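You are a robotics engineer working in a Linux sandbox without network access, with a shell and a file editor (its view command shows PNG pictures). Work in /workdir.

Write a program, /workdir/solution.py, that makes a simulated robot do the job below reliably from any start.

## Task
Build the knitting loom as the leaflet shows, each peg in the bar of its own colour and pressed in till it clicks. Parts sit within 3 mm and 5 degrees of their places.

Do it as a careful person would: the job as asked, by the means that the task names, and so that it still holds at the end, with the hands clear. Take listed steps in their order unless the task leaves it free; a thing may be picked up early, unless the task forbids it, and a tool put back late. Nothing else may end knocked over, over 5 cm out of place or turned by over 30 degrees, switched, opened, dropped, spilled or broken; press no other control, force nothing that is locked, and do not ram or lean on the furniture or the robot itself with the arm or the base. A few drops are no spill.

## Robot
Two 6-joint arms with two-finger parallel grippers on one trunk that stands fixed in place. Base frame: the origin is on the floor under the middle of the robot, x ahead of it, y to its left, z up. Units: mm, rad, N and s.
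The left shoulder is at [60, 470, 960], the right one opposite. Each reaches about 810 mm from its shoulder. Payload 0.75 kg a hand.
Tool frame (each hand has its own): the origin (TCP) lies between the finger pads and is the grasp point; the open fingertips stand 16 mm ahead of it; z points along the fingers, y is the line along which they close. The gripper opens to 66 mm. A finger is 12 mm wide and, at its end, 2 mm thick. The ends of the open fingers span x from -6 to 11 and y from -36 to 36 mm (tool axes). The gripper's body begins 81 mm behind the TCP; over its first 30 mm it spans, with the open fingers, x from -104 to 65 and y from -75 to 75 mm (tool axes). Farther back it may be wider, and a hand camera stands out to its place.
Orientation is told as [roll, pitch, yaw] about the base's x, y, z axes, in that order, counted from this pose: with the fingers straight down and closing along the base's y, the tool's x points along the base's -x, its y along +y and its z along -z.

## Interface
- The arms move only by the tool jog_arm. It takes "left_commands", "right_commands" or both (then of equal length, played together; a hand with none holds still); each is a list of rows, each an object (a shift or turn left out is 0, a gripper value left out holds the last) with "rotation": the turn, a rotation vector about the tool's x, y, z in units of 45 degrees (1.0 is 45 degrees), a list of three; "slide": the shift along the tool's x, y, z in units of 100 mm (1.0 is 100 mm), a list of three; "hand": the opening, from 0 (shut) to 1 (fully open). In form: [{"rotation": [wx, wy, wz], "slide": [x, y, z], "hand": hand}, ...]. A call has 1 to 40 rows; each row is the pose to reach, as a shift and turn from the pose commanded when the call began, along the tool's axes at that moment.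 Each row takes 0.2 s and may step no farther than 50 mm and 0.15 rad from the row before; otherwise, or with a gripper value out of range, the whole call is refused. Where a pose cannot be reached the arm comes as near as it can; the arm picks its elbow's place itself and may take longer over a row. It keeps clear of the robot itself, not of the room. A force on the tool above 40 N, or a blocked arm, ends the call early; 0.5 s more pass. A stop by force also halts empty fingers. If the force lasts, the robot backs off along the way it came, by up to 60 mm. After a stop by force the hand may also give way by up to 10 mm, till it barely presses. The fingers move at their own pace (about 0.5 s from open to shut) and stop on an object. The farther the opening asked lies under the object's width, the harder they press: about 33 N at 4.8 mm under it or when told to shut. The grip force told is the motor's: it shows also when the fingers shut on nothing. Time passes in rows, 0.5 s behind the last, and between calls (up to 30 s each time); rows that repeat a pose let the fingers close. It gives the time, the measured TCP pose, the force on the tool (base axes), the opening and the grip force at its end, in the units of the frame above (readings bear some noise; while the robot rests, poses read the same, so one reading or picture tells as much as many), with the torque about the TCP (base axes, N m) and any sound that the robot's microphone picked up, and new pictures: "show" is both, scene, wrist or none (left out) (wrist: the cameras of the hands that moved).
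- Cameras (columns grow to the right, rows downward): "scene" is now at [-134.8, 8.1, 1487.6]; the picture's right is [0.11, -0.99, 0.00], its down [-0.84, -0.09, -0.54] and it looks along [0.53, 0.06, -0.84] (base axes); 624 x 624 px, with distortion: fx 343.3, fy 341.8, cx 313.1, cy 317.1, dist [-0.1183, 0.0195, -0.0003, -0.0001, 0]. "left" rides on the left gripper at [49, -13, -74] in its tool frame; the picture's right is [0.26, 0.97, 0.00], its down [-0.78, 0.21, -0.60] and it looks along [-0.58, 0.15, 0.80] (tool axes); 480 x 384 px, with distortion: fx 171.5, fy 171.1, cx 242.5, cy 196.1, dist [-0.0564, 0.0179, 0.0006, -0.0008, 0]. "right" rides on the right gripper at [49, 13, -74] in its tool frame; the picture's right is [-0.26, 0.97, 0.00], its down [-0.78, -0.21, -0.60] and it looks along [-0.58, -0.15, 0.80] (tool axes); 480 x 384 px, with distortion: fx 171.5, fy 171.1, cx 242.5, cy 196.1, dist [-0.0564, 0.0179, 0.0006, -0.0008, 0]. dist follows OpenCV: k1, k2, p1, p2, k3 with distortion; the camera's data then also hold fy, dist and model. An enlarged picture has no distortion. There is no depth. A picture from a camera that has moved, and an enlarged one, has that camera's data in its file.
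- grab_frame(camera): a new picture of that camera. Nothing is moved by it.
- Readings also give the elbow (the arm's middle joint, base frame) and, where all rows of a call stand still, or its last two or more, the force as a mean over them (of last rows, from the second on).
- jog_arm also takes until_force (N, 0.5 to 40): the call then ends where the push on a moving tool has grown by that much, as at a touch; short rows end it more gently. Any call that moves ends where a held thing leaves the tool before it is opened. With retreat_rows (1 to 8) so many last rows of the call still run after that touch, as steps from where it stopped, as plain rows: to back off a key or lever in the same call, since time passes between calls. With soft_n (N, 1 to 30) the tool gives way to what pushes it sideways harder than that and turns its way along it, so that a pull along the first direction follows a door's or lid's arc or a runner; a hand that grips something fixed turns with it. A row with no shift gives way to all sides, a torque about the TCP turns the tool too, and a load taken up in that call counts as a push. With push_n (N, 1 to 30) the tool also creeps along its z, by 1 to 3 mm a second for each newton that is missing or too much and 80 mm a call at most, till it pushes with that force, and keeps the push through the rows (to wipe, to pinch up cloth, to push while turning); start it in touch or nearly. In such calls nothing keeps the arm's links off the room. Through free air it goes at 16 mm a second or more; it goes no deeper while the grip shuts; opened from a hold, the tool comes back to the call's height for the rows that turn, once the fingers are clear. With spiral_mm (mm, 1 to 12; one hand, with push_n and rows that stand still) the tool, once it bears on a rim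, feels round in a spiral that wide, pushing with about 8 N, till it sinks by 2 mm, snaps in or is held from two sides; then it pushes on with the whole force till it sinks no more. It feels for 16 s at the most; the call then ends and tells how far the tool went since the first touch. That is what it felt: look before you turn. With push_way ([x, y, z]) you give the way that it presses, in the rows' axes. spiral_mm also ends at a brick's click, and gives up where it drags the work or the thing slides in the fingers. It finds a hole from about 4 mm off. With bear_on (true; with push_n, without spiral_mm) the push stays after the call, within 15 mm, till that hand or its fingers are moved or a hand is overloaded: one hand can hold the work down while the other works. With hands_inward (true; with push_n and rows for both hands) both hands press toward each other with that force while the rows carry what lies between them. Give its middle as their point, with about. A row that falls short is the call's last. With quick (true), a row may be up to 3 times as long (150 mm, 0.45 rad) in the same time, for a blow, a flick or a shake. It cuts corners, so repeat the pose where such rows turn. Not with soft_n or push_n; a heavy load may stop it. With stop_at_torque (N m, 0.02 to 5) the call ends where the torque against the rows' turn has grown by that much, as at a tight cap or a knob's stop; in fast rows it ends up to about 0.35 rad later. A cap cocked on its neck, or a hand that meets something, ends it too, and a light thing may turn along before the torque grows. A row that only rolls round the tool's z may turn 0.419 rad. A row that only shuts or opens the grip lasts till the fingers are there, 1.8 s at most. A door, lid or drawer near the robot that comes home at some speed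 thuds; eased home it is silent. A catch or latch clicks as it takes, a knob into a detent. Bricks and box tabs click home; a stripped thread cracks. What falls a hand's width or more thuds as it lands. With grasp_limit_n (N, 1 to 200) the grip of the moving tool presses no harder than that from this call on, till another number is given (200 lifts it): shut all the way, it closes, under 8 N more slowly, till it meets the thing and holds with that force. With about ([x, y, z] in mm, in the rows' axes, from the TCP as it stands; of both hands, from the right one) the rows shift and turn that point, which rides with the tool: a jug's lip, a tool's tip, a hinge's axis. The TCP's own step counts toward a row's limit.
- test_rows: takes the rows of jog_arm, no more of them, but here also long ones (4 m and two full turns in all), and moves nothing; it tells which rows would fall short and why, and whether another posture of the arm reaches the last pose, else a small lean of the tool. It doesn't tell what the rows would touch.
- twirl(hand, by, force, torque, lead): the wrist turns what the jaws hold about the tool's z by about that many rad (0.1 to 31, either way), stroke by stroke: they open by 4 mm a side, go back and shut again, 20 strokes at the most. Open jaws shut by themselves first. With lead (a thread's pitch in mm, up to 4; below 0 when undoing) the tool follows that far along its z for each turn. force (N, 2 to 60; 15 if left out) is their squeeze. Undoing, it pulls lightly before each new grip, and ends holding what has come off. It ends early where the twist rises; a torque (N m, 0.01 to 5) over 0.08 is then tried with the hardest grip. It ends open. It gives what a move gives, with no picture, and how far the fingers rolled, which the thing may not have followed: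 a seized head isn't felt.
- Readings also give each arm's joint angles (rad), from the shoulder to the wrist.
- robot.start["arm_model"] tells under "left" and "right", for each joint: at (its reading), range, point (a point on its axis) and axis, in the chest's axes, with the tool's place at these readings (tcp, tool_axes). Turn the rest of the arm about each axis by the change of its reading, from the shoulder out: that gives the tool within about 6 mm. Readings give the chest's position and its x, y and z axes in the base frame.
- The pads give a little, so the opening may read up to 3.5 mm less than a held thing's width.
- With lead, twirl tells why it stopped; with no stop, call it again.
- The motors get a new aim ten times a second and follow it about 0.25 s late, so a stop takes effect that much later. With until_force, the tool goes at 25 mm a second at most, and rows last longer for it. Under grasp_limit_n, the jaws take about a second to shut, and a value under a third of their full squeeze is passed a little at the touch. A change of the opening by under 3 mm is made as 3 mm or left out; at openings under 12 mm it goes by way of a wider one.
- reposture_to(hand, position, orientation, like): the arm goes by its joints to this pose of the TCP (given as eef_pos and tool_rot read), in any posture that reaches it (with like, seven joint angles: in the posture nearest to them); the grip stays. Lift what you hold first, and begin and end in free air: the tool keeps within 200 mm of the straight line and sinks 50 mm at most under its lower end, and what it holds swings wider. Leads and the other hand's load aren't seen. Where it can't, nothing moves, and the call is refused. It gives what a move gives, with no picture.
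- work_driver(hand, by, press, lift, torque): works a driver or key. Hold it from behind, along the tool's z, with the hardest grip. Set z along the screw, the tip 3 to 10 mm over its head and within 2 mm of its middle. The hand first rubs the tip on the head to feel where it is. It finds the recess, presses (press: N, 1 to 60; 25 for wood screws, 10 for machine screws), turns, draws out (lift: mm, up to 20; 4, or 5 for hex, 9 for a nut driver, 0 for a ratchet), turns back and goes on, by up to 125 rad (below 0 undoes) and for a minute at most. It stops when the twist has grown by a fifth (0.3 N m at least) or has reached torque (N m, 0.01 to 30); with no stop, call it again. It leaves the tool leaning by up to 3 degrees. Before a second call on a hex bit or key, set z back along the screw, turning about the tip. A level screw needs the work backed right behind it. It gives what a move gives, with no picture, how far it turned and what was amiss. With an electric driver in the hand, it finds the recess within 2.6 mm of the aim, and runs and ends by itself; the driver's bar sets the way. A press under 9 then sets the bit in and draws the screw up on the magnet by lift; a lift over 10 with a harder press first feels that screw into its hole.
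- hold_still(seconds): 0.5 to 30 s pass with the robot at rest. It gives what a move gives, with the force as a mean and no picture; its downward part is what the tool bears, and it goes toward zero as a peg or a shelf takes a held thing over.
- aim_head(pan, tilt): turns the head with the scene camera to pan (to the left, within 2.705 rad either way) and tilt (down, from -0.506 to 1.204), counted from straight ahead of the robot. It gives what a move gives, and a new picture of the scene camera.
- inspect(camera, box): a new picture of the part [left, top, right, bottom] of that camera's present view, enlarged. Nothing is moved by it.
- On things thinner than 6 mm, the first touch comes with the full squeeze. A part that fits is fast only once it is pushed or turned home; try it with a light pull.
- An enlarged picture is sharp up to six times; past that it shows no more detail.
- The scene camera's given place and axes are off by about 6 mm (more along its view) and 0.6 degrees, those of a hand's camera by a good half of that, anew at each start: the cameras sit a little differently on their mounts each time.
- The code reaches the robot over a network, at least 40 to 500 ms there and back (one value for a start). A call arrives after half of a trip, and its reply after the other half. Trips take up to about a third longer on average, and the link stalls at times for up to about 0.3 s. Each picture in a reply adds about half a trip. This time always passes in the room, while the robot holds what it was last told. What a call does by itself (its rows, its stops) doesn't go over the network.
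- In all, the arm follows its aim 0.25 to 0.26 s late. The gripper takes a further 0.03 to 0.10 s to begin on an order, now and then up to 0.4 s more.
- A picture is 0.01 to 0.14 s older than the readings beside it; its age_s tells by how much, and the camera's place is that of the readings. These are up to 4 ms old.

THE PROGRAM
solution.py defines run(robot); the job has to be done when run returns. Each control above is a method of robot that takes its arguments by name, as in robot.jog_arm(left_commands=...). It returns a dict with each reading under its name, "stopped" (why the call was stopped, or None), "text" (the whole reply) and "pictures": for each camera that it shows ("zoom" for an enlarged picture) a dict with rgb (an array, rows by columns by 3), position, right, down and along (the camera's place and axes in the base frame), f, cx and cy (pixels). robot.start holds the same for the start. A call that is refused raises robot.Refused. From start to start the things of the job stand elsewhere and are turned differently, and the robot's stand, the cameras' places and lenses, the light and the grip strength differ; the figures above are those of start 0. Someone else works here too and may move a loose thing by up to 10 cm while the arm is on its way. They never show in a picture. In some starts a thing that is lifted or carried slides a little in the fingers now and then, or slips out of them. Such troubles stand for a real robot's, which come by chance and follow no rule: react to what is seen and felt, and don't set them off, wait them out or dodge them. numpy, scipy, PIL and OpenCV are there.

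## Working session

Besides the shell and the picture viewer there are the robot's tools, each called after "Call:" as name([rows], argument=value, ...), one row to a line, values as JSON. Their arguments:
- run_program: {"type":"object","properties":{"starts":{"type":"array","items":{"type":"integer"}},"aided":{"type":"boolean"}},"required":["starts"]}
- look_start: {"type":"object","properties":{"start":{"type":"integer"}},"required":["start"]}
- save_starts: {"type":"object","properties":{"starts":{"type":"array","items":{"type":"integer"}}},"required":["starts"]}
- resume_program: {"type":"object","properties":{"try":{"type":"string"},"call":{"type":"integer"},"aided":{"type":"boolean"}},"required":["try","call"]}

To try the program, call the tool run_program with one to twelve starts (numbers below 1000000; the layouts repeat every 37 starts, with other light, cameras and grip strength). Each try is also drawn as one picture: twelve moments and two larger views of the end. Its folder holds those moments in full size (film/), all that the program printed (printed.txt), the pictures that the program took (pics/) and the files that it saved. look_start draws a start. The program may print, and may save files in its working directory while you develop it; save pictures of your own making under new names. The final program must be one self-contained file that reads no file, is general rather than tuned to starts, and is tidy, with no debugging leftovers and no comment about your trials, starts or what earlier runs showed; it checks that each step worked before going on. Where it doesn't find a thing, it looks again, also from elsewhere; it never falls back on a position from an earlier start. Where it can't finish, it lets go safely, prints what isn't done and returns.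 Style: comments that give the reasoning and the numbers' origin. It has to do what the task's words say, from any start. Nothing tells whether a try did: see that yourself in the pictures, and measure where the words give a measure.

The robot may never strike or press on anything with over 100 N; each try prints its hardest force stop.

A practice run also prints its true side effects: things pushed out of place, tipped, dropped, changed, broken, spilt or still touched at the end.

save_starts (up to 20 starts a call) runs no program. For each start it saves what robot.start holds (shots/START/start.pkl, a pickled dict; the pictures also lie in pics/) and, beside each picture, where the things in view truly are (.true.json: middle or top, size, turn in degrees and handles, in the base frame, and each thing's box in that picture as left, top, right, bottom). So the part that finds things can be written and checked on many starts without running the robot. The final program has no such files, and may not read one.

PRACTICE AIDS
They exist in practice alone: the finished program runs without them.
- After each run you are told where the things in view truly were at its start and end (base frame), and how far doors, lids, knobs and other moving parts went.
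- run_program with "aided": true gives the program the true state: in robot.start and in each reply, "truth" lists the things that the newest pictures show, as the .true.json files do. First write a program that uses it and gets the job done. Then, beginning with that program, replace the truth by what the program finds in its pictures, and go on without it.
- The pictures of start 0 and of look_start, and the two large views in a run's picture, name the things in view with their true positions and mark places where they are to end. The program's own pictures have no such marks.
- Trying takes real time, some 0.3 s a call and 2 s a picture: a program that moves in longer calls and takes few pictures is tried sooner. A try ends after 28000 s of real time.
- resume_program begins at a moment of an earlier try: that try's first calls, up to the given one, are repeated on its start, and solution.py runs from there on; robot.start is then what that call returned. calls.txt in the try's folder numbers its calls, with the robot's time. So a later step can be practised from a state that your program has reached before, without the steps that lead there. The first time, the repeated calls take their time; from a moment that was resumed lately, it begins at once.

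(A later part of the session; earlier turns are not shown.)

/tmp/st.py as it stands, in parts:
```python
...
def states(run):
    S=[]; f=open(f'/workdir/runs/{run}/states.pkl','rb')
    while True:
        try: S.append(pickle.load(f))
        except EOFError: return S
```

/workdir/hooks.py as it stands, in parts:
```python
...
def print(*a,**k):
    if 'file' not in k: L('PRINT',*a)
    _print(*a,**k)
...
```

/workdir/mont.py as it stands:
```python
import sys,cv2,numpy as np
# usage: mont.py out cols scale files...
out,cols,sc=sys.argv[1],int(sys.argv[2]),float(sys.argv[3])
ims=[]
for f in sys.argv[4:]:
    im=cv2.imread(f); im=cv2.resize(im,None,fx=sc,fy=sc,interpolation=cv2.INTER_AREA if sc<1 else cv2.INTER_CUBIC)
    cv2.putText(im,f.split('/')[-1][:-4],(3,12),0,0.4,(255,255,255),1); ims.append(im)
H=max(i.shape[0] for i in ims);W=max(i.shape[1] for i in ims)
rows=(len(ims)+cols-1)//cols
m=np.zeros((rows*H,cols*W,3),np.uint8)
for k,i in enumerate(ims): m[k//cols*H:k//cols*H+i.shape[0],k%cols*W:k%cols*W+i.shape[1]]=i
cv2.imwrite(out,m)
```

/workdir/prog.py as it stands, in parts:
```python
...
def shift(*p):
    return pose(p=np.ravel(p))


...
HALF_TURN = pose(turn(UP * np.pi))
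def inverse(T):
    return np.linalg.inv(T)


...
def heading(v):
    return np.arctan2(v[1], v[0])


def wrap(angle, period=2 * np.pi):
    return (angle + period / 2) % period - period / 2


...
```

```bash
cd /workdir && cat src/g_build.py
```

```text
# ---------------------------------------------------------------- the job

GAP_ERROR = 1.1     # checked by the head, pink comes to lie that much nearer teal than the hand aims


def around(point, reach, low, high):
    """Corners of a box for an enlarged picture."""
    return point + np.array(list(product((-reach, reach), (-reach, reach), (low, high))))


def notch_offset(bar, other):
    """How far the notches of two crossing bars are apart, along the one or the other."""
    offsets = apply(inverse(bar.T) @ other.T, NOTCHES)[:, None] - NOTCHES
    return abs(offsets[..., :2]).max(2).min()


def squared(grip):
    """The pads centre a peg and turn it square to themselves. Its x is put ahead, as in LYING."""
    axis, across = unit(grip[:3, 2] * (1, 0, 1)), np.array([0, -np.copysign(1, grip[0, 2]), 0])
    tip = apply(grip, 35 * UP) * (1, 0, 1) - 35 * axis
    return from_axes([np.cross(across, axis), across, axis], tip)


class Builder:
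    def __init__(self, robot):
        self.bench, self.head = Bench(), Head(robot)
        self.hands = self.bench.hands = [Hand(robot, side) for side in ("left", "right")]
        self.troubles = Trouble, robot.Refused
        self.site, self.busy, self.pink_tries = None, None, 0
        self.joined = []                        # the colours of the bars that are in place
        self.clicked = set()                    # the holes that are done

    def holder(self):
        return next((hand for hand in self.hands if hand.held), None)

    # ------------------------------------------------------------ moving

    def park(self, hand):
        """High and to the side: out of the head camera's view and of the other arm's way."""
        rest = pose(FINGERS_DOWN, (230, np.sign(hand.arm.shoulder[1]) * 330, 1130))
        if np.linalg.norm(hand.pose[:3, 3] - rest[:3, 3]) > 60:
            hand.travel(shift(max(900 - hand.pose[2, 3], 0) * UP) @ hand.pose, rest)
        if hand.held:
            hand.held.T = hand.pose @ hand.grip

    def get_clear(self, hand):
        """From wherever a step ended. Fingers that have shut on nothing have lost their load."""
        if hand.order == 0:
            hand.set_opening(0)
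            if hand.held and hand.opening < 4:
                print(f"The {hand.held.name} has slipped out of the fingers.")
                hand.held.T, hand.held.perched, hand.held = OUT_OF_SIGHT, True, None
            if not hand.held:
                hand.set_opening(min(hand.opening + 12, FULL_OPENING))
        if hand.pose[2, 3] < TABLE + 70:
            hand.rise(45)
        self.park(hand)

    def calibrate(self, hand):
        """The black fingertips show only against something light, so several places are tried."""
        side = np.sign(hand.arm.shoulder[1])
        for x, y, yaw in ((230, 330, 0), (330, 180, -0.5), (400, 120, 0), (330, 150, -1.0)):
            hand.travel(pose(tool_turn(side * yaw, 0), (x, side * y, 1130)), opening=FULL_OPENING)
            if hand.find_fingers():
                return self.park(hand)
        raise Trouble("cannot see the fingertips")

    def move_over(self, hand, goal, focus, opening=None):
        """To 45 mm above the goal, low but clear of all that stands on the way, and looks."""
        if self.busy not in (hand, None):
            self.park(self.busy)
        self.busy = hand
        if not hand.located:
            # Tilted by over 0.77 rad, the camera would look past the table.
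            steep = pose(tool_turn(heading(goal[:3, 3] - hand.arm.shoulder), 0.5), goal[:3, 3])
            hand.travel(shift(120 * UP) @ (goal if goal[2, 2] < -0.72 else steep), opening=opening)
            self.bench.locate(hand)
        start, end = hand.pose, shift(45 * UP) @ goal
        hanging = 45 if hand.held in self.bench.pegs else 25
        safe = self.bench.height_over(start[:3, 3], end[:3, 3], 90) + hanging + 12
        hand.travel(*[shift(max(safe - T[2, 3], 0) * UP) @ T for T in (start, end)], opening=opening)
        hand.come_down_to(end)
        self.bench.observe(hand, focus)
        hand.learn_lag(1.0)

    def miss(self, hand, goal):
        """(sideways, height, angle) by which the hand, or what it holds, is off its goal."""
        points = [PAD]
        if hand.held:
            points = apply(hand.grip, [(0, 0, 0)] if hand.held in self.bench.pegs else NOTCHES)
        off = apply(hand.pose, points) - apply(goal, points)
        return (np.hypot(*off.T[:2]).max(), off[:, 2].max(),
                np.linalg.norm(difference(hand.pose, goal)[3:]))

    def settle(self, hand, goal, height, tolerance, look):
        """Comes down to a height over goal() and looks, till the hand stands plumb over it."""
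        for attempt in range(10):
            hand.come_down_to(shift(height * UP) @ goal())
            look()
            hand.learn_lag(0.5)
            sideways, above, angle = self.miss(hand, goal())
            allowed = tolerance * (1 + 0.12 * attempt)
            if sideways < allowed and abs(above - height) < 2 + allowed and angle < 0.03 + allowed / 100:
                return above
        raise Trouble("the hand does not settle")

    def take(self, hand, part, goal, opening):
        """Comes down round a part till the tool is at goal(), and shuts the fingers on it."""
        planned, is_peg = part.T, part in self.bench.pegs

        def look():
            if is_peg:
                self.bench.observe(hand, [part], around(part.middle, 30, -10, 31))
            else:
                self.bench.observe(hand, [part], look=CLOSE_LOOK)
            still_there()

        def still_there():
            """A grasp that was chosen for another place is void."""
            change = difference(part.T, planned)
            if np.linalg.norm(change[:3]) > 12 or abs(change[5]) > 0.2 and (not is_peg or part.T[2, 2] < 0.97):
                raise Trouble(f"the {part.name} has been moved")
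        self.move_over(hand, goal(), [part.root if is_peg else part], opening)
        still_there()
        # The fingertips hover just over the part's top.
        hand.lower(self.settle(hand, goal, *((26, 1.2) if is_peg else (22, 2.0)), look))
        look()
        above = self.miss(hand, goal())[1]
        if above > 7:
            raise Trouble(f"the fingers do not get down round the {part.name}")
        if above > 1.5 and is_peg and not part.host:
            hand.lower(above)       # the middle of a lying peg is only 6 mm high
            look()
        hand.set_opening(0)
        if not (6 < hand.opening < 14 if is_peg else 15 < hand.opening < 34):
            raise Trouble(f"no grip on the {part.name}")
        hand.held, hand.grip, part.host, part.perched = part, inverse(hand.pose) @ part.T, None, False
        hand.taken_at = hand.pose, hand.error, hand.lag
        if is_peg:
            hand.grip = squared(hand.grip)

    def let_go(self, hand, opening, T, host=None):
        hand.held.T, hand.held.host, hand.held = T, host, None
        hand.set_opening(opening)
        hand.rise(45)

    def lay(self, hand, place, guides=()):
        """Lays the held part at place(), which is reckoned from the guides: none, teal for
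        pink, or both of them for a cross bar."""
        part, crossing = hand.held, len(guides) > 1
        goal = lambda: place() @ inverse(hand.grip)
        # The fingers hide all but the guide that lies under the camera.
        eye = (goal() @ hand.camera)[:3, 3]
        focus = sorted(guides, key=lambda guide: np.linalg.norm(guide.middle - eye))[:1]

        def look():
            points = np.vstack([apply(bar.T, FOOTPRINT) for bar in [part] + focus])
            before_fingers = points[apply(inverse(hand.pose), points)[:, 0] > 0]
            self.bench.observe(hand, focus, before_fingers if guides else None)
        # The way down, as (height, miss allowed). Crossing bars may clash at their corners
        # below 18 mm; at 9 the notches engage, and their chamfers take up 1.5 mm. The last
        # stage stops short of the table, as a blocked arm pushes outward.
        stages = ((12.5, 1.0), (5, 1.0), (0.3, 2.5)) if crossing else ((0.8, 0.9 if guides else 4.0),)
        self.move_over(hand, goal(), focus)
        blocked = 0
        for attempt in range(7):
            above = self.settle(hand, goal, 22 if crossing else 6, 0.8 if guides else 2.5, look)
            for stage, (height, allowed) in enumerate(stages):
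                hand.lower(above - height, (goal() - hand.pose)[:2, 3] * (stage == 0))
                look()
                sideways, above, _ = self.miss(hand, goal())
                if crossing:
                    sideways = max(notch_offset(part, guide) for guide in (focus if stage else guides))
                if above > height + 2.5 or sideways > allowed * (1 + 0.1 * attempt):
                    break
            else:
                return self.let_go(hand, BAR_OPENING, place())
            hand.rise(20 if crossing else 6)
            blocked += stage > 0
            if blocked > 1:
                break
        raise Trouble(f"the {part.name} does not go into its place")

    # ------------------------------------------------------------ looking round

    def survey(self):
        """With the arms out of the way, the head camera finds where everything is, and so
        how far the job has come."""
        bench, head = self.bench, self.head
        for hand in self.hands:
            self.get_clear(hand)
        pinned = self.placed()
        for hole, peg in pinned.items():
            peg.T = shift(self.seat(hole))      # or the errors of fit after fit would add up
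        if not pinned:
            for bar in bench.bars.values():
                bar.host = None         # till a peg pins them, each may have moved by itself
        for pan in (0.1, -0.1, 0.3):
            head.aim(pan)
            view = head.look([(x, y, TABLE) for x in (230, 720) for y in (-170, 330)])
            if (bench.table is not None or bench.discover(view)) and bench.review(head, view):
                break
        else:
            raise Trouble("cannot find all the parts")
        if bench.table is None:
            bench.map_table(view)
        if self.site is None or bench.rack.distance(apply(self.site, LOOM_FOOTPRINT)).min() < 8:
            self.site = choose_site(bench)
        if self.joined:
            bench.match(head, head.look(around(self.frame()[:3, 3], 70, 0, 50)), [], CLOSE_LOOK)
        if not pinned:
            self.check_bars()
        self.check_pegs()

    def check_bars(self):
        """The notches of a cross bar find pink up to 2.2 mm off its place. Less is asked at
        its first tries and after a trouble; two cross bars in their notches prove it right."""
        crossed = [colour for colour in (YELLOW, PURPLE) if self.off_place(colour) < 2.2]
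        allowed = 1.3 if self.bench.doubt else 2.2 if crossed else min(0.9 + 0.3 * self.pink_tries, 2.2)
        self.joined = [TEAL] if crossed or self.off_place(TEAL) < 8 else []
        if self.joined and (self.off_place(PINK) < allowed or len(crossed) == 2):
            self.joined += [PINK] + crossed
        for colour in self.joined[1:]:
            self.bench.bars[colour].host = self.bench.bars[TEAL]

    def check_pegs(self):
        """A peg that has not clicked stands 4 mm higher than one that is home."""
        for hole, peg in self.placed().items():
            proud = peg.T[2, 3] - self.seat(hole)[2]
            if shows(peg) and proud < 2.2:
                self.clicked.add(hole)
            elif shows(peg) and proud > 3.2:
                self.clicked.discard(hole)

    # ------------------------------------------------------------ the bars

    def frame(self):
        """The loom's pose: teal sets it, whichever way round that bar lies."""
        teal = self.bench.bars[TEAL].T
        return (teal if teal[:3, 0] @ self.site[:3, 0] > 0 else teal @ HALF_TURN) @ inverse(PLACES[TEAL])

    def place_of(self, colour):
        """The cross bars go where the notches really are."""
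        place = (self.site if colour == TEAL else self.frame()) @ PLACES[colour]
        if colour in (TEAL, PINK):
            return place
        ends = [min(apply(self.bench.bars[under].T, NOTCHES),
                    key=lambda notch: np.linalg.norm(notch - place[:3, 3])) for under in (PINK, TEAL)]
        return flat(*np.mean(ends, 0)[:2], heading(ends[1] - ends[0]))

    def off_place(self, colour):
        """Lengthwise counts half: that only skews the square, within the notches' play."""
        if self.bench.bars[colour].perched:
            return np.inf
        here = apply(inverse(self.place_of(colour)) @ self.bench.bars[colour].T, NOTCHES)
        return min(np.linalg.norm((ends - NOTCHES) * (0.5, 1, 1), axis=1).max()
                   for ends in (here, here[::-1]))

    def pick_bar(self, bar, place):
        """Gives the hand, and whether its grip is square enough for laying the bar exactly."""
        hand, grasp, square = choose_bar_grasp(self.bench, bar, place)
        self.take(hand, bar, lambda: bar.T @ grasp, BAR_OPENING if square else FULL_OPENING)
        hand.rise(35)
        # The pads centre the bar and turn it square to themselves, or part of the way.
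        across = hand.grip[:3, 1] * np.sign(hand.grip[1, 1])
        askew = unit(np.cross(across, (0, 1, 0))) * np.arccos(min(across[1], 1))
        centred = shift(across * (across @ (PAD - hand.grip[:3, 3]))) @ hand.grip
        self.bench.seek_held(hand, hand.look(), [about_pads(turn(askew * share)) @ centred
                                                 for share in (1, 0.7, 0.4, 0)])
        return hand, square

    def add_bar(self, colour):
        """One move towards having this bar in its place."""
        bars, hand, square = self.bench.bars, self.holder(), True
        bar, footprint = bars[colour], apply(self.place_of(colour), FOOTPRINT)
        in_the_way = [other for other in bars.values() if other is not bar
                      and other.colour not in self.joined and other.distance(footprint).min() < 12]
        if not hand:
            # A bar that has fallen onto others has to go first.
            first = ([bar] + in_the_way + [other for other in bars.values() if other.perched])[-1]
            hand, square = self.pick_bar(first, self.place_of(colour) if first is bar else None)
        if hand.held is bar and square and not in_the_way:
            self.pink_tries += colour == PINK
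            aim = shift(0, -GAP_ERROR * (colour == PINK), 0)
            place, guides = lambda: self.place_of(colour) @ aim, self.joined[:2]
        else:
            aside = choose_aside(self.bench, hand, self.frame() if self.joined else self.site)
            place, guides = lambda: aside, []
        flip = bar_landing(self.bench, hand, hand.held, inverse(hand.grip), place())[1]
        self.lay(hand, lambda: place() @ flip, [bars[guide] for guide in guides])

    # ------------------------------------------------------------ the pegs

    def seat(self, hole):
        """Where the tip of a peg is when it is home in this hole."""
        tips = (self.bench.bars[hole[1]].T @ SOCKETS)[:, :3, 3]
        return tips[np.linalg.norm(tips - apply(self.frame(), (*hole[2:], 0)), axis=1).argmin()]

    def placed(self):
        """The pegs that stand in a hole of their colour, by their holes."""
        return {hole: peg for peg in self.bench.pegs if peg.host in self.bench.bars.values()
                for panel in PEG_PANELS for hole in panel
                if hole[0] == peg.colour and np.linalg.norm(peg.T[:3, 3] - self.seat(hole)) < 15}

    def grip_peg(self, pegs, hole):
        """Takes hold of the handiest of these standing pegs; gives the hand."""
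        hand, peg, (yaw, tilt) = choose_peg(self.bench, pegs, self.seat(hole), self.busy)
        self.take(hand, peg, lambda: peg_grasp(peg.T[:3, 3], yaw, tilt), PEG_OPENING)
        return hand

    def examine(self, peg):
        """From the head alone, a fallen peg's ends and its slope are easily mistaken."""
        hand, goal = min(((hand, peg_grasp(peg.middle, heading(peg.middle - hand.arm.shoulder), tilt))
                          for tilt in (0.2, 0.4, 0.6) for hand in self.hands),
                         key=lambda option: option[0].strain(option[1]) + self.bench.whim())
        hand.located = False
        self.move_over(hand, goal, [], FULL_OPENING)
        if not self.bench.fit_peg(hand.look(around(peg.middle, 35, -20, 30)), peg,
                                  self.bench.lookalikes(peg, peg.T), FIRST_LOOK[0], [hand.fingers()]):
            raise Trouble(f"cannot make out how the {peg.name} lies")

    def pick_peg(self, hole):
        """A fallen peg waits till the rack is emptier, unless it lies on or in the loom."""
        pegs = [peg for peg in self.bench.pegs
                if peg.colour == hole[0] and peg not in self.placed().values()]
        standing = ([peg for peg in pegs if peg.host in self.bench.bars.values()]
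                    or [peg for peg in pegs if peg.host])
        fallen = next((peg for peg in pegs if not peg.host and (
            not standing or np.linalg.norm(peg.middle - self.frame()[:3, 3]) < 75)), None)
        if fallen:
            self.examine(fallen)
        if fallen and fallen.T[2, 2] < 0.97:
            hand, grasp, opening = choose_pinch(self.bench, fallen, self.seat(hole))
            self.take(hand, fallen, lambda: fallen.T @ grasp, opening)
        else:
            hand = self.grip_peg([fallen] if fallen else standing, hole)
        hand.rise(50)
        self.bench.observe(hand, [], around(apply(hand.pose @ hand.grip, PegShape.centre), 20, -25, 25))
        return hand

    def insert(self, hand, root, seat):
        """Brings the held peg's pin into the hole of the loom or the rack at seat(). Gives the
        command with which it would be home, and what was heard."""
        peg = hand.held
        yaw = choose_approach(self.bench, hand, hand.grip, seat(), peg)[1]
        if yaw is None:
            raise Trouble("the hole is out of reach")
        goal = lambda: over_hole(hand.grip, seat(), yaw)
        close = lambda: around(seat(), 28, 5, 50)
        look = lambda: self.bench.observe(hand, [root], close())
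        self.move_over(hand, shift(PIN * UP) @ goal(), [root])
        self.settle(hand, goal, PIN + 18, 4.0, look)
        for _ in range(5):
            above = self.settle(hand, goal, PIN + 5, 0.7, look)
            home = shift(-above * UP) @ hand.command
            heard = hand.lower(above - 5)
            self.bench.match(hand, hand.look(close()), [root], CLOSE_LOOK)
            if self.miss(hand, goal())[1] < PIN - 2:
                return home, heard
            hand.rise(15)
        raise Trouble(f"the {peg.name} does not find its hole")

    def press_peg(self, hand, hole, home, heard=""):
        """The pin resists over its last 4 mm and clicks at 12 to 15 N."""
        peg = hand.held
        for force in (16, 23, 30):
            if "snap" not in heard:
                heard += hand.press(home, force, self.seat(hole))
        if "snap" in heard:
            self.clicked.add(hole)
        hand.send([home] * 3, speed=10.0, may_stop=True)
        self.let_go(hand, PEG_RELEASE, shift(self.seat(hole)), self.bench.bars[hole[1]])
        if hole not in self.clicked:
            raise Trouble(f"the {peg.name} did not click")

    def add_peg(self, holes):
        """One move towards filling these holes; True if a peg went in. The far holes come
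        first, so that no peg stands between the camera and a hole."""
        bench, hand = self.bench, self.holder()
        holes = [hole for hole in holes if not hand or hole[0] == hand.held.colour] or holes
        hole = max(holes, key=lambda hole: np.linalg.norm(self.seat(hole) - self.hands[1].arm.shoulder))
        if not hand and hole in self.placed():
            hand = self.grip_peg([self.placed()[hole]], hole)
            self.press_peg(hand, hole, shift(-4 * UP) @ hand.command)
            return True
        hand, cost, slot = hand or self.pick_peg(hole), 0.0, None
        if not 0.25 < tilt_of(hand.grip) < 0.8:
            cost, slot = choose_socket(bench, hand, hand.grip, self.seat(hole), hand.held)
        if cost > 16:
            aside = choose_peg_aside(bench, hand, self.seat(hole))
            self.lay(hand, lambda: aside)
        elif slot is not None:
            home = self.insert(hand, bench.rack, lambda: (bench.rack.T @ slot)[:3, 3])[0]
            hand.send([shift(UP) @ home], speed=3.0)
            self.let_go(hand, PEG_RELEASE, bench.rack.T @ slot, bench.rack)
        else:
            self.press_peg(hand, hole, *self.insert(hand, bench.bars[TEAL], lambda: self.seat(hole)))
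        return hole in self.clicked

    # ------------------------------------------------------------ step by step

    def bars_left(self):
        return [colour for colour in PLACES if colour not in self.joined]

    def holes_left(self, panels=PEG_PANELS):
        return [hole for panel in panels for hole in panel if hole not in self.clicked]

    def step(self):
        """Does the next thing that the leaflet asks for. True if the head is to check it:
        a peg is heard to click, but a bar is not, and the finished loom gets a last look."""
        if self.bars_left():
            self.add_bar(self.bars_left()[0])
            return True
        holes = next(filter(None, (self.holes_left([panel]) for panel in PEG_PANELS)))
        return not self.add_peg(holes) or not self.holes_left()

    def work(self, check=True):
        """Sixteen steps build the loom; the rest are for clearing the site and for troubles.
        Eight troubles in a row mean that trying again is of no use."""
        in_a_row = 0
        for _ in range(50):
            try:
                for hand in self.hands:
                    if not hand.calibrated:
                        self.calibrate(hand)
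                if check:
                    self.survey()
                    if not self.bars_left() and not self.holes_left():
                        return True
                check, self.bench.doubt, in_a_row = self.step(), 0.0, 0
            except self.troubles as trouble:
                print(f"Looking again: {trouble}.")
                check, self.bench.doubt, in_a_row = True, 2.0, in_a_row + 1
                for hand in self.hands:
                    hand.located = False
                if in_a_row == 8:
                    break
        return False

    def give_up(self):
        """Puts what is still held back where it was taken, clears the hands and tells what is left."""
        for hand in self.hands:
            try:
                self.get_clear(hand)
                if hand.held:
                    goal, hand.error, hand.lag = hand.taken_at
                    hand.travel(shift(120 * UP) @ goal)
                    hand.come_down_to(shift(22 * UP) @ goal)
                    hand.lower(21)
                    self.let_go(hand, hand.opening + 10, goal @ hand.grip)
                    self.get_clear(hand)
            except self.troubles as trouble:
                print(f"The {hand.side} hand is not clear: {trouble}.")
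        print("Not done:", ", ".join([f"the {NAMES[colour]} bar" for colour in self.bars_left()]
                                     + [f"a {NAMES[hole[0]]} peg" for hole in self.holes_left()])
              or "the last check")


def run(robot):
    builder = Builder(robot)
    if builder.work():
        print("The loom is built: four bars joined and twelve pegs clicked in.")
    else:
        builder.give_up()
```

```bash
cd /workdir && cat sh.sh summ.sh hooks.py dbg.py | cut -c1-260; cat /tmp/st.py
```

```text
# sh.sh RUN from to : compact log
sed -n "$2,$3p" /workdir/runs/$1/log.txt | grep -v "${X:-choose_socket}" | sed 's/ close z / /; s/\[ *-\?[0-9.]\+ \+-\?[0-9.]\+ \+-\?[0-9.]\+ \+-\?[0-9.]\+ \+-\?[0-9.]\+ \+-\?[0-9.]\+ *\]//; s/^ *//; s/ODD.*grip/grip/; s/  */ /g' | cut -c1-${W:-130}
# one line per start: bar moves and counts
for d in /workdir/runs/$1*; do echo "${d##*_}: $(grep -o '^pick_bar c[0-9]* t[0-9]* [a-z]*\|PRINT Looking\|choose_aside\|choose_bar_grasp r\|False strain' $d/log.txt | sed 's/pick_bar c[0-9]* t[0-9]* //; s/PRINT Looking/!/; s/choose_aside/>/; s/choose_bar_gras

N=[0]; SPY=[None]; _match=Bench.match
def match(self,eye,view,focus,look):
    P=self.parts; pre=dict(parts=[(p.name,p.colour,p.T,P.index(p.host) if p.host else -1) for p in P],focus=[P.index(p) for p in focus],look=look,held=[P.index(h.held) if h.held else -1 for h in self.hands],T=view.T,side=getattr(eye,'side',None),
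        eye={k:copy(getattr(eye,k)) for k in('reading','error','camera','opening','grip') if hasattr(eye,k)})
    [setattr(p,'tally',0*p.tally) for p in self.parts]; ok=_match(self,eye,view,focus,look); N[0]+=1
    parts=self.standing()+([eye.held] if eye.held else []); tag={FIRST_LOOK:'FIRST',AFTER_TRAVEL:'wide',CLOSE_LOOK:'close'}.get(look,'other')
    odd=[p for p in self.standing() if p not in self.pegs and seen(p)>=60 and support(p)<.4 and p not in focus]
    f=lambda ps:' '.join('%s %d:%.2f'%(p.name.replace(' ','')[:7]+p.name[-3:-2],seen(*self.group(p)),support(*self.group(p))) for p in ps)
    L(f' v{N[0]:03d} c{SPY[0].n}',getattr(eye,'side','head')[0],tag,'z' if view.focal[0]>200 else 'w','OK' if ok else 'NO',(eye.error*S6).round(1),f(focus if hasattr(eye,'side') else [p for p in parts if not p.host]),('ODD '+f(odd)) if odd and ok else '',
      ('grip %s %s'%(eye.grip[:3,3].round(1),(eye.grip[:3,2]*57.3).round(0))) if eye.held else '')
    cv2.imwrite(f'v{N[0]:03d}.jpg',overlay(view,parts,[eye.fingers()] if hasattr(eye,'side') else [],1.5 if hasattr(eye,'side') else 1,f'{N[0]} {tag} {ok}'),[1,80])
    pickle.dump(dict(pre=pre,ok=ok,call=SPY[0].n,T=view.T,gain=eye.gain,parts=[(p.name,p.colour,p.T,p in focus,p is eye.held) for p in parts],pose=eye.pose,opening=getattr(eye,'opening',0)),open('states.pkl','ab'))
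    return ok
Bench.match=match
def logged(cls,name,show=lambda a,r:''):
    fn=getattr(cls,name) if cls else globals()[name]
    def w(*a,**k):
        if cls is Builder and name not in('miss','check_bars','check_pegs','press_peg'): L(f'{name} c{SPY[0].n} t{SPY[0].clock:.0f}',*[x.name if isinstance(x,Part) else x.side if isinstance(x,Hand) else x for x in a[1:] if isinstance(x,(Part,Hand,tuple))])
        t=time.time(); r=fn(*a,**k); s=show(a,r)
        if s: L('     ',name,s,'(%.1fs)'%(time.time()-t) if time.time()-t>.3 else '')
        return r
    if cls: setattr(cls,name,w)
    else: globals()[name]=w
P3=lambda T:'%.1f %.1f %.1f'%(T[0,3],T[1,3],np.degrees(heading(T[:3,0])))
for n in('survey','pick_bar','lay','pick_peg','examine','insert','press_peg','give_up'):
    if hasattr(Builder,n): logged(Builder,n)
logged(Builder,'miss',lambda a,r:'%.2f h%.1f a%.1f'%(r[0],r[1],r[2]*57.3)+' F%s w%.1f lag%s'%(a[1].force.round(0),a[1].opening,a[1].lag[:3].round(1)))
logged(Bench,'seek',lambda a,r:f'{a[2].name} {r} {P3(a[2].T)} {seen(a[2]):.0f}:{support(a[2]):.2f}')
logged(Bench,'seek_held',lambda a,r:f'{seen(a[1].held):.0f}:{support(a[1].held):.2f} {a[1].grip[:3,3]} x{a[1].grip[:3,0]*57.3} z{a[1].grip[:3,2]*57.3} w{a[1].opening}')
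logged(Hand,'find_fingers',lambda a,r:f'{r} {(a[0].camera-a[0].told_camera)[:3,3]} gain {a[0].gain}')
logged(Bench,'locate',lambda a,r:str((a[1].error*S6).round(1)))
logged(Builder,'check_bars',lambda a,r:f'{a[0].joined} '+' '.join('%.2f'%a[0].off_place(c) for c in PLACES))
logged(Builder,'check_pegs',lambda a,r:' '.join('%.1f/%.2f'%(p.T[2,3]-a[0].seat(h)[2],support(p)) for h,p in a[0].placed().items()))
_print=print
def print(*a,**k):
    if 'file' not in k: L('PRINT',*a)
    _print(*a,**k)
logged(Hand,'press',lambda a,r:f'{a[2]} {r} F{a[0].force}')
logged(None,'choose_site',lambda a,r:P3(r)); logged(None,'choose_aside',lambda a,r:P3(r))
logged(None,'choose_bar_grasp',lambda a,r:f'{r[0].side} {r[1][:3,3]} z{r[1][:3,2]} y{r[1][:3,1]} {r[2]} strain {r[0].strain(a[1].T@r[1]):.1f}')
logged(None,'choose_peg',lambda a,r:f'{r[0].side} {r[1].T[:2,3]} yaw {r[2][0]:.2f} off {r[2][0]-heading(r[1].T[:3,3]-r[0].arm.shoulder):.2f} tilt {r[2][1]}')
0 and logged(Bench,'seek_peg',lambda a,r:f'{a[2].name} {r} {a[2].middle} axis {a[2].T[:3,2]} host {a[2].host and a[2].host.name} perched {a[2].perched}')
_fp=Bench.fit_peg
def fit_peg(self,view,peg,guesses,reaches,screens=()):
    g=list(guesses); ok=_fp(self,view,peg,g,reaches,screens); N2[0]+=1; S=[p for p in self.standing() if p is not peg]+list(screens); fit(view,[peg],[Freedom([peg],[1e-3]*6)],(2,),S)
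    L(f'      fit_peg p{N2[0]} c{SPY[0].n} {len(g)} {peg.name} {ok} {peg.middle} axis {peg.T[:3,2]} host {peg.host and peg.host.name} perched {peg.perched} {seen(peg):.0f}:{support(peg):.2f}',
      'TRUE',sorted([(t['centre'],t['yaw'],t['tilt']) for t in SPY[0].truth or [] if 'peg' in t['name']],key=lambda t:np.linalg.norm(t[0]-peg.middle))[:1])
    cv2.imwrite(f'p{N2[0]}.jpg',overlay(view,[peg],S,1.5,f'p{N2[0]} {ok}')); return ok
Bench.fit_peg=fit_peg; N2=[0]
logged(None,'choose_pinch',lambda a,r:f'{r[0].side} tilt {tilt_of(inverse(r[1])):.2f} open {r[2]:.0f} z{(a[1].T@r[1])[:3,2]} strain {r[0].strain(a[1].T@r[1]):.1f} effort {effort(a[0],r[0],a[1].T@r[1],a[1]):.1f}')
logged(None,'choose_peg_aside',lambda a,r:f'{r[:3,3]} axis {r[:3,2]}')
logged(None,'choose_socket',lambda a,r:f'{a[1].side} tilt {tilt_of(a[2]):.2f} cost {r[0]:.1f} {None if r[1] is None else r[1][:2,3]}')
logged(None,'notch_offset',lambda a,r:'%.2f'%r)
import io,base64,zlib
class Pk(pickle.Pickler):
    def persistent_id(s,o):
        if isinstance(o,Spy): return 'spy'
        if isinstance(o,type) and o.__name__ in globals() and globals()[o.__name__] is o and o.__module__==Builder.__module__: return o.__name__
        if isinstance(o,np.ndarray) and o.size>150000: return 'big'
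class Upk(pickle.Unpickler):
    def persistent_load(s,k): return SPY[0] if k=='spy' else None if k=='big' else globals()[k]
_step=Builder.step
def step(self):
    f=io.BytesIO(); Pk(f,2).dump(self); os.makedirs('st',exist_ok=True); open('st/%d.z'%SPY[0].n,'wb').write(zlib.compress(f.getvalue())); return _step(self)
Builder.step=step
_run=run
def run(robot):
    import traceback
    SPY[0]=Spy(robot); t=time.time()
    try:
        if 'RESUME' in globals():
            SPY[0].n=RESUME[0]; b=Upk(io.BytesIO(zlib.decompress(base64.b64decode(RESUME[1])))).load(); b.work(RESUME[2:]==(1,)) or b.give_up()
        else: _run(SPY[0])
    except Exception: L(traceback.format_exc()); print(traceback.format_exc().strip().split('\n')[-1][-120:])
    L('END calls',SPY[0].n,'clock',SPY[0].clock,'real %.0f'%(time.time()-t))
import json,glob,os,pickle,time
np.set_printoptions(suppress=True,precision=2,linewidth=170)
def overlay(view,parts,screens=(),sc=1.5,text=''):
    im=cv2.resize(np.clip(view.image,0,255).astype(np.uint8)[:,:,::-1],None,fx=sc,fy=sc,interpolation=cv2.INTER_CUBIC).copy()
    index,local,pixel,normal,found=find_edges(view,parts,screens,2)
    if len(index):
        T=np.array([p.T for p in parts])[index]; uv=view.project(np.einsum('nij,nj->ni',T[:,:3,:3],local)+T[:,:3,3]); r=dot(uv-pixel,normal)
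        for p,e,f in zip(uv,r,found):
            x,y=np.round((p+.5)*sc-.5).astype(int); im[y:y+1+(sc>1.2),x:x+1+(sc>1.2)]=(255,0,0) if f and abs(e)<1 else (0,0,255)
    cv2.putText(im,text,(3,14),0,.45,(0,0,0),3); cv2.putText(im,text,(3,14),0,.45,(255,255,255),1)
    return im
def loadpic(f):
    d=json.load(open(f[:-4]+'.json')); d['rgb']=cv2.imread(f)[:,:,::-1].copy(); return d
def L(*a): print(*a,file=open('log.txt','a'))
S6=np.repeat([1,180/np.pi],3)
class Spy:
    def __init__(s,robot): s._r=robot; s.start=robot.start; s.Refused=robot.Refused; s.n=0; s.seen=set(); s.clock=0; s.truth=None
    def __getattr__(s,name):
        def call(**k):
            s.n+=1; r=getattr(s._r,name)(**k); s.clock=r.get('clock',s.clock); s.truth=r.get('truth',s.truth)
            for l in r['text'].split('\n'):
                if l and not l.startswith(('left','right','chest','clock','head pan','stops so','taken')) and 'it has an f' not in l:
                    key=(name,l[:14])
                    if name in('inspect','grab_frame','aim_head') and key in s.seen: continue
                    s.seen.add(key); L('   TEXT',s.n,name,l[:230])
            new=set(r)-s.seen; s.seen|=new
            new=[k for k in new if not k.startswith(('left','right','taken')) and 'it has an f' not in k]
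            if new and s.n>1: L('   KEYS',{k:str(r[k])[:80] for k in new})
            return r
        return call
exec(open('/workdir/prog.py').read()); exec(open('/workdir/dbg.py').read())
import io,zlib,sys
class Refused(Exception): pass
class Upk(pickle.Unpickler):
    def persistent_load(s,k): return None if k in('spy','big') else globals()[k]
def calls(run): return sorted(int(os.path.basename(f)[:-2]) for f in glob.glob(f'/workdir/runs/{run}/st/*.z'))
def state(run,c):
    b=Upk(io.BytesIO(zlib.decompress(open(f'/workdir/runs/{run}/st/{c}.z','rb').read()))).load()
    return b
def states(run):
    S=[]; f=open(f'/workdir/runs/{run}/states.pkl','rb')
    while True:
        try: S.append(pickle.load(f))
        except EOFError: return S
```

```bash
cd /workdir && grep -n "Looking again\|add_bar\|survey" runs/038_start120/printed.txt | head -40 | cut -c1-200
```

```text
1:Looking again: the purple bar does not go into its place.
2:Looking again: the purple bar does not go into its place.
3:Looking again: cannot make out the teal peg.
5:Looking again: cannot make out the pink peg.
7:Looking again: cannot make out the pink peg.
9:Looking again: the pink peg is out of reach.
10:Looking again: the pink peg is out of reach.
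11:Looking again: the pink peg is out of reach.
12:Looking again: the pink peg is out of reach.
13:Looking again: the pink peg is out of reach.
14:Looking again: the pink peg is out of reach.
15:Looking again: the pink peg is out of reach.
```

```bash
cd /workdir && grep -n "^lay\|^survey\|^pick_bar\|check_bars\|PRINT" runs/038_start120/log.txt | head -50 | cut -c1-140
```

```text
4:survey c7 t9
12:      check_bars [] 47.81 23.34 95.22 127.60 
13:pick_bar c9 t10 teal bar
23:lay c21 t37 left
29:survey c30 t49
31:      check_bars [1] 0.45 51.86 65.54 115.93 
32:pick_bar c33 t54 pink bar
40:lay c43 t71 left
46:survey c52 t84
49:      check_bars [1] 0.49 1.45 65.88 159.37 
50:pick_bar c56 t90 pink bar
58:lay c66 t107 left
66:survey c77 t123
69:      check_bars [1, 2] 0.62 1.02 65.77 159.43 
70:pick_bar c81 t128 yellow bar
78:lay c91 t145 left
92:survey c104 t161
95:      check_bars [1, 2, 3] 1.08 0.42 0.06 159.77 
96:pick_bar c108 t167 purple bar
105:lay c118 t186 left
111:survey c127 t199
114:      check_bars [1, 2, 3] 1.07 0.42 0.06 119.09 
115:pick_bar c131 t206 purple bar
123:lay c141 t225 left
185:PRINT Looking again: the purple bar does not go into its place.
186:survey c197 t310
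189:      check_bars [1] 2.03 2.98 0.38 473.65 
191:lay c202 t318 left
198:survey c213 t338
201:      check_bars [1] 1.97 2.99 0.38 147.29 
202:pick_bar c217 t343 yellow bar
211:lay c227 t360 left
217:survey c236 t375
220:      check_bars [1, 2] 1.40 1.43 158.35 147.52 
221:pick_bar c240 t381 yellow bar
229:lay c250 t398 left
243:survey c263 t414
246:      check_bars [1, 2, 3] 0.94 1.05 0.15 147.14 
247:pick_bar c267 t420 purple bar
255:lay c277 t436 left
313:PRINT Looking again: the purple bar does not go into its place.
314:survey c329 t517
317:      check_bars [1] 3.29 4.19 0.11 472.34 
319:lay c334 t524 left
326:survey c345 t544
329:      check_bars [1] 3.62 4.19 0.11 144.98 
330:pick_bar c349 t549 yellow bar
339:lay c359 t566 left
345:survey c368 t580
348:      check_bars [1, 2] 2.16 0.68 150.52 141.82 
```

```bash
cd /workdir && W=170 sh sh.sh 038_start120 78 189
```

```text
lay c91 t145 left
v029 c94 l wide w OK tealbarb 239:0.92 yellowbb 147:0.86 grip [ 3.6 0. 18.1] [ 1. 0. -57.]
v030 c96 l OK tealbarb 198:0.99 yellowbb 122:0.87 grip [ 3.5 0.1 18. ] [ 1. 0. -57.]
miss 0.43 h20.7 a0.3 F[ 1. -2. 3.] w18.8 lag[-3.6 2.4 -5.7] 
v031 c98 l OK tealbarb 192:0.98 yellowbb 123:0.87 grip [ 3.5 0.1 18. ] [ 1. 0. -57.]
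miss 0.55 h13.4 a0.3 F[ 0. -1. 3.] w18.8 lag[-3.6 2.4 -5.7] 
notch_offset 0.35 
notch_offset 1.00 
v032 c100 l OK tealbarb 191:0.99 yellowbb 119:0.93 grip [ 3.5 0.1 18. ] [ 1. 0. -57.]
miss 0.70 h4.4 a0.3 F[ 0. -0. 3.] w18.8 lag[-3.6 2.4 -5.7] 
notch_offset 0.20 
v033 c102 l OK tealbarb 189:0.98 yellowbb 112:0.96 grip [ 3.5 0.1 18. ] [ 1. 0. -57.]
miss 0.70 h0.4 a0.2 F[0. 0. 3.] w18.8 lag[-3.6 2.4 -5.7] 
notch_offset 0.17 
survey c104 t161
v034 c107 h wide z OK tealbarb 257:0.91 pinkbarb 260:0.88 yellowbb 273:0.95 purplebb 306:0.98 racka 1708:0.84 
v035 c108 h OK tealbarb 256:0.99 pinkbarb 257:0.88 yellowbb 271:0.94 purplebb 48:0.98 racka 325:0.90 ODD racka 325:0.90 
check_bars [1, 2, 3] 1.08 0.42 0.06 159.77 
pick_bar c108 t167 purple bar
choose_bar_grasp left [-3. 0.9 23.55] z[-0. -0.1 -1. ] y[-0. -1. 0.1] False strain 2.5 
v036 c111 l wide w OK purplebb 228:0.91 
v037 c113 l close w OK purplebb 240:0.83 
miss 0.19 h21.2 a0.5 F[ 5. -3. 1.] w65.8 lag[-2. 3.2 -3.2] 
v038 c115 l close w OK purplebb 212:0.94 
miss 1.08 h2.9 a0.5 F[-1. -0. 3.] w65.8 lag[-2. 3.2 -3.2] 
seek_held 152:0.88 [ 2.43 -0.89 25.45] x[57.3 0.3 0.06] z[ 0.04 3.71 -57.18] w19.2 
choose_aside 532.0 220.0 57.7 (0.5s)
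lay c118 t186 left
v039 c121 l wide w OK purplebb 192:0.69 grip [ 2.4 -0.9 25.5] [ 0. 4. -57.]
v040 c123 l wide w OK purplebb 148:0.95 grip [ 2.4 -0.9 25.5] [ 0. 4. -57.]
miss 0.54 h6.0 a0.4 F[ 2. -2. 2.] w19.2 lag[-3.6 3.6 -6.3] 
v041 c125 l wide w OK purplebb 142:0.94 grip [ 2.4 -0.9 25.5] [ 1. 4. -57.]
miss 0.27 h1.0 a0.5 F[ 2. -2. 3.] w19.2 lag[-3.6 3.6 -6.3] 
survey c127 t199
v042 c130 h wide z OK tealbarb 256:0.91 pinkbarb 261:0.88 yellowbb 275:0.95 purplebb 301:0.98 racka 1710:0.84 
v043 c131 h OK tealbarb 255:0.99 pinkbarb 257:0.89 yellowbb 270:0.94 purplebb 150:0.99 racka 324:0.89 ODD racka 324:0.89 
check_bars [1, 2, 3] 1.07 0.42 0.06 119.09 
pick_bar c131 t206 purple bar
choose_bar_grasp left [-3. 0. 20.] z[ 0. 0. -1.] y[-0. -1. 0.] True strain 0.1 
v044 c134 l wide w OK purplebb 187:0.93 
v045 c136 l close w OK purplebb 189:0.99 
miss 0.25 h21.6 a0.3 F[ 3. -1. 4.] w32.2 lag[-3.2 4. -6. ] 
v046 c138 l close w OK purplebb 177:0.97 
miss 1.36 h-1.3 a0.3 F[-3. 2. 2.] w32.2 lag[-3.2 4. -6. ] 
seek_held 131:0.91 [ 2.58 0.05 17.92] x[57.3 0.14 0.42] z[ 0.42 0.04 -57.3 ] w18.8 
lay c141 t225 left
v047 c144 l wide w OK tealbarb 324:0.90 purplebb 143:0.81 grip [ 2.6 -0. 18. ] [ 1. 0. -57.]
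v048 c146 l close w OK tealbarb 259:0.97 purplebb 136:0.95 grip [ 2.6 0. 17.9] [ 1. 0. -57.]
miss 0.64 h22.3 a0.2 F[ 1. -3. 4.] w18.8 lag[-2.6 2.9 -5.5] 
v049 c148 l OK tealbarb 230:0.99 purplebb 125:0.95 grip [ 2.6 0. 17.9] [ 1. 0. -57.]
miss 1.00 h11.2 a0.5 F[-3. 3. 3.] w18.8 lag[-2.6 2.9 -5.5] 
notch_offset 0.85 
notch_offset 1.07 
v050 c151 l OK tealbarb 269:0.98 purplebb 130:0.93 grip [ 2.5 0. 17.8] [ 1. 0. -57.]
miss 1.15 h22.9 a0.5 F[ 2. -2. 3.] w18.8 lag[-2.2 3.1 -5.7] 
v051 c153 l OK tealbarb 271:0.97 purplebb 140:0.95 grip [ 2.5 0. 17.9] [ 1. 0. -57.]
miss 0.85 h22.2 a0.3 F[ 2. -2. 3.] w18.8 lag[-1.9 2.8 -5.8] 
v052 c155 l OK tealbarb 242:0.98 purplebb 134:0.94 grip [ 2.6 0.1 17.9] [ 1. 0. -57.]
miss 1.54 h11.7 a0.7 F[-6. 5. 3.] w18.8 lag[-1.9 2.8 -5.8] 
notch_offset 1.23 
notch_offset 2.16 
v053 c158 l OK tealbarb 268:0.98 purplebb 138:0.89 grip [ 2.5 -0. 17.9] [ 1. 0. -57.]
miss 1.57 h22.1 a0.0 F[ 1. -2. 3.] w18.8 lag[-2.7 3. -5.7] 
v054 c160 l OK tealbarb 267:0.97 purplebb 152:0.89 grip [ 2.6 -0. 17.8] [ 1. 0. -57.]
miss 0.20 h21.3 a0.3 F[ 2. -2. 2.] w18.8 lag[-2.6 3.1 -5.3] 
v055 c162 l OK tealbarb 231:0.99 purplebb 136:0.98 grip [ 2.6 -0. 17.9] [ 1. 0. -57.]
miss 0.66 h12.8 a0.1 F[ 0. -1. 3.] w18.8 lag[-2.6 3.1 -5.3] 
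notch_offset 0.64 
notch_offset 1.84 
v056 c165 l OK tealbarb 278:0.99 purplebb 136:0.92 grip [ 2.6 -0. 17.9] [ 1. 0. -57.]
miss 0.84 h22.5 a0.1 F[ 2. -2. 3.] w18.8 lag[-3. 2.9 -5.5] 
v057 c167 l OK tealbarb 269:0.97 purplebb 151:0.92 grip [ 2.6 -0. 17.9] [ 1. 0. -57.]
miss 1.13 h21.5 a0.2 F[ 1. -2. 3.] w18.8 lag[-2.5 3. -5.4] 
v058 c169 l OK tealbarb 272:0.98 purplebb 127:0.98 grip [ 2.6 -0. 17.9] [ 1. 0. -57.]
miss 0.44 h24.0 a0.2 F[ 1. -2. 3.] w18.8 lag[-2.7 3.1 -6.1] 
v059 c171 l OK tealbarb 244:0.98 purplebb 146:0.95 grip [ 2.6 0. 17.9] [ 0. 0. -57.]
miss 0.64 h11.9 a0.3 F[ 1. -1. 3.] w18.8 lag[-2.7 3.1 -6.1] 
notch_offset 0.70 
notch_offset 1.89 
v060 c174 l OK tealbarb 265:0.99 purplebb 142:0.95 grip [ 2.6 -0. 17.9] [ 1. 0. -57.]
miss 0.85 h22.3 a0.1 F[ 1. -2. 2.] w18.8 lag[-2.7 3.3 -6.2] 
v061 c176 l OK tealbarb 275:0.96 purplebb 152:0.88 grip [ 2.5 -0. 17.9] [ 1. 0. -57.]
miss 1.32 h20.9 a0.1 F[ 2. -2. 2.] w18.8 lag[-2.9 2.7 -5.7] 
v062 c178 l OK tealbarb 264:0.98 purplebb 138:0.97 grip [ 2.5 0. 17.9] [ 0. 0. -57.]
miss 0.53 h22.3 a0.4 F[ 1. -3. 2.] w18.8 lag[-2.8 2.5 -5.8] 
v063 c180 l OK tealbarb 234:0.98 purplebb 136:0.95 grip [ 2.6 -0. 17.9] [ 1. 0. -57.]
miss 1.39 h10.8 a0.1 F[-3. 2. 3.] w18.8 lag[-2.8 2.5 -5.8] 
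notch_offset 0.56 
notch_offset 2.66 
v064 c183 l OK tealbarb 279:0.97 purplebb 154:0.89 grip [ 2.6 -0. 18. ] [ 1. 0. -57.]
miss 0.91 h23.0 a0.5 F[ 1. -2. 3.] w18.8 lag[-3. 2.9 -6.2] 
v065 c185 l OK tealbarb 273:0.98 purplebb 140:0.96 grip [ 2.5 -0. 17.9] [ 1. 0. -57.]
miss 1.21 h21.6 a0.2 F[ 1. -2. 3.] w18.8 lag[-3.4 3. -5.9] 
v066 c187 l OK tealbarb 272:0.98 purplebb 139:0.95 grip [ 2.5 -0. 17.9] [ 1. 0. -57.]
miss 0.88 h22.9 a0.2 F[ 1. -2. 3.] w18.8 lag[-3.1 2.7 -6.3] 
v067 c189 l OK tealbarb 245:0.98 purplebb 142:0.93 grip [ 2.6 -0. 17.9] [ 0. 0. -57.]
miss 1.68 h11.0 a0.6 F[-2. 3. 2.] w18.8 lag[-3.1 2.7 -6.3] 
notch_offset 1.08 
notch_offset 2.96 
v068 c192 l OK tealbarb 267:0.99 purplebb 136:0.96 grip [ 2.6 -0. 17.9] [ 1. 0. -57.]
miss 1.48 h22.7 a0.5 F[ 1. -1. 2.] w18.8 lag[-2.7 3.1 -6.5] 
v069 c194 l OK tealbarb 270:0.99 purplebb 148:0.92 grip [ 2.5 -0. 17.9] [ 1. 0. -57.]
miss 0.68 h21.9 a0.4 F[ 1. -2. 2.] w18.8 lag[-2.4 3.1 -6.4] 
v070 c196 l OK tealbarb 238:0.96 purplebb 144:0.96 grip [ 2.6 -0.1 17.9] [ 1. 0. -57.]
miss 0.38 h12.2 a0.3 F[ 0. -1. 2.] w18.8 lag[-2.4 3.1 -6.4] 
notch_offset 1.18 
notch_offset 1.81 
PRINT Looking again: the purple bar does not go into its place.
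survey c197 t310
v071 c201 h wide z OK tealbarb 256:0.92 pinkbarb 259:0.89 yellowbb 271:0.91 racka 1708:0.85 
v072 c202 h OK tealbarb 255:0.99 pinkbarb 258:0.93 yellowbb 274:0.91 racka 283:0.88 ODD racka 283:0.88 
check_bars [1] 2.03 2.98 0.38 473.65 
```

```bash
cd /workdir && cat > /tmp/a1.py <<'E'
exec(open('/tmp/st.py').read())
run,a,b=sys.argv[1],int(sys.argv[2]),int(sys.argv[3])
S=states(run)
P3=lambda T:'%6.1f %6.1f %5.1f %6.2f'%(T[0,3],T[1,3],T[2,3]-740,np.degrees(wrap(heading(T[:3,0]),np.pi)))
for i in range(a,b+1):
    s=S[i-1]; P={p[0]:p[2] for p in s['parts'] if 'bar' in p[0]}
    t=P['teal bar']; t=t if t[0,0]>0 else t@HALF_TURN
    print(i,s['pre']['side'],'teal',P3(t),'|',' | '.join(n[:2]+' '+P3(shift(0,0,740)@inverse(t)@P[n]) for n in P if n!='teal bar' and np.linalg.norm(P[n][:2,3]-t[:2,3])<120))
E
python3 /tmp/a1.py 038_start120 42 72; python3 mont.py m.png 2 0.9 runs/038_start120/v048.jpg runs/038_start120/v052.jpg runs/038_start120/v067.jpg runs/038_start120/v072.jpg
```

```text
42 None teal  395.8  143.9  -0.0  -7.99 | pi    0.5  -90.1   0.0  -0.02 | ye  -44.6  -44.9   0.0 -89.70
43 None teal  395.9  143.9  -0.0  -8.01 | pi    0.7  -90.2   0.0  -0.01 | ye  -44.7  -45.0   0.0 -89.55
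44 left teal  395.9  143.9  -0.0  -8.01 | pi    0.7  -90.2   0.0  -0.01 | ye  -44.7  -45.0   0.0 -89.55
45 left teal  395.9  143.9  -0.0  -8.01 | pi    0.7  -90.2   0.0  -0.01 | ye  -44.7  -45.0   0.0 -89.55
46 left teal  395.9  143.9  -0.0  -8.01 | pi    0.7  -90.2   0.0  -0.01 | ye  -44.7  -45.0   0.0 -89.55
47 left teal  395.8  143.9  -0.0  -7.90 | pi    0.6  -90.2  -0.0  -0.11 | ye  -44.8  -44.9   0.0 -89.78 | pu   45.4  -43.8  44.5  89.94
48 left teal  395.9  143.8  -0.0  -7.90 | pi    0.5  -90.3  -0.0  -0.10 | ye  -44.8  -45.0   0.0 -89.82 | pu   44.8  -45.1  22.3 -89.51
49 left teal  395.9  144.2  -0.0  -7.46 | pi   -0.1  -90.5  -0.0  -0.39 | ye  -45.1  -45.2   0.0  89.73 | pu   44.2  -44.7  11.0 -89.90
50 left teal  395.8  144.4  -0.0  -7.15 | pi   -0.8  -90.6  -0.0  -0.70 | ye  -45.4  -45.2   0.0  89.33 | pu   44.0  -46.4  22.7  89.89
51 left teal  395.9  144.5  -0.0  -7.11 | pi   -1.0  -90.7   0.0  -0.81 | ye  -45.4  -45.2   0.0  89.25 | pu   44.0  -45.2  22.1  89.21
52 left teal  396.1  144.9  -0.0  -6.71 | pi   -2.2  -91.0   0.0  -1.36 | ye  -46.3  -45.1   0.0  88.47 | pu   42.8  -44.9  11.3  88.79
53 left teal  396.1  145.1  -0.0  -6.29 | pi   -2.7  -91.0   0.0  -1.60 | ye  -46.6  -45.1   0.0  88.18 | pu   45.0  -46.8  22.0  88.27
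54 left teal  396.0  145.2  -0.0  -6.29 | pi   -2.8  -91.1   0.0  -1.69 | ye  -46.6  -45.1   0.0  88.15 | pu   43.7  -46.4  21.2  88.19
55 left teal  396.0  145.0  -0.0  -6.41 | pi   -2.6  -91.2   0.0  -1.64 | ye  -46.6  -45.1   0.0  88.19 | pu   44.0  -45.6  12.8  88.39
56 left teal  396.1  145.0  -0.0  -6.39 | pi   -2.5  -91.2   0.0  -1.67 | ye  -46.6  -45.1   0.0  88.15 | pu   44.4  -45.9  22.4  88.37
57 left teal  396.0  145.1  -0.0  -6.37 | pi   -2.5  -91.2   0.0  -1.70 | ye  -46.6  -45.1   0.0  88.13 | pu   42.8  -46.6  21.4  88.31
58 left teal  396.0  145.1  -0.0  -6.36 | pi   -2.5  -91.3   0.0  -1.73 | ye  -46.6  -45.1   0.0  88.12 | pu   44.1  -46.5  23.9  88.40
59 left teal  396.2  145.0  -0.0  -6.51 | pi   -2.3  -91.2   0.0  -1.68 | ye  -46.6  -45.1   0.0  88.15 | pu   43.6  -45.7  11.8  88.53
60 left teal  396.2  145.1  -0.0  -6.47 | pi   -1.9  -91.3   0.0  -1.53 | ye  -46.4  -45.2   0.0  88.42 | pu   43.7  -47.0  22.3  88.73
61 left teal  396.2  145.1  -0.0  -6.44 | pi   -1.8  -91.3   0.0  -1.54 | ye  -46.4  -45.1   0.0  88.40 | pu   44.4  -45.0  20.9  88.77
62 left teal  396.2  145.0  -0.0  -6.47 | pi   -1.9  -91.3   0.0  -1.56 | ye  -46.5  -45.2   0.0  88.39 | pu   44.1  -45.7  22.3  88.82
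63 left teal  396.0  145.1  -0.0  -6.39 | pi   -2.2  -91.4   0.0  -1.73 | ye  -46.5  -45.1   0.0  88.24 | pu   43.4  -45.1  10.7  88.64
64 left teal  396.1  144.9  -0.0  -6.43 | pi   -2.7  -91.4   0.0  -1.86 | ye  -46.7  -45.1   0.0  87.99 | pu   44.1  -46.8  22.9  88.79
65 left teal  396.0  145.0  -0.0  -6.40 | pi   -2.8  -91.4   0.0  -1.86 | ye  -46.7  -45.1   0.0  87.95 | pu   44.7  -46.7  21.5  88.23
66 left teal  396.1  145.0  -0.0  -6.43 | pi   -2.9  -91.4   0.0  -1.90 | ye  -46.7  -45.1   0.0  87.94 | pu   43.0  -45.8  22.8  88.22
67 left teal  395.8  145.3  -0.0  -6.77 | pi   -2.9  -91.5   0.0  -2.00 | ye  -46.8  -45.1   0.0  87.89 | pu   42.8  -45.2  10.7  88.60
68 left teal  395.9  145.2  -0.0  -6.81 | pi   -2.7  -91.6   0.0  -1.95 | ye  -46.7  -45.1   0.0  88.00 | pu   42.6  -47.3  22.4  88.05
69 left teal  395.8  145.2  -0.0  -6.79 | pi   -2.6  -91.6   0.0  -1.99 | ye  -46.7  -45.1   0.0  88.00 | pu   43.2  -46.6  21.7  88.63
70 left teal  395.6  145.1  -0.0  -7.01 | pi   -2.2  -91.5   0.0  -1.83 | ye  -46.5  -45.1   0.0  88.19 | pu   43.8  -46.2  12.1  88.83
71 None teal  395.4  145.3  -0.0  -7.02 | pi   -2.0  -91.6   0.0  -1.66 | ye  -46.1  -44.9   0.0  88.56
72 None teal  395.5  145.3  -0.0  -7.13 | pi   -1.6  -91.6   0.0  -1.62 | ye  -46.0  -45.0   0.0  88.83
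```

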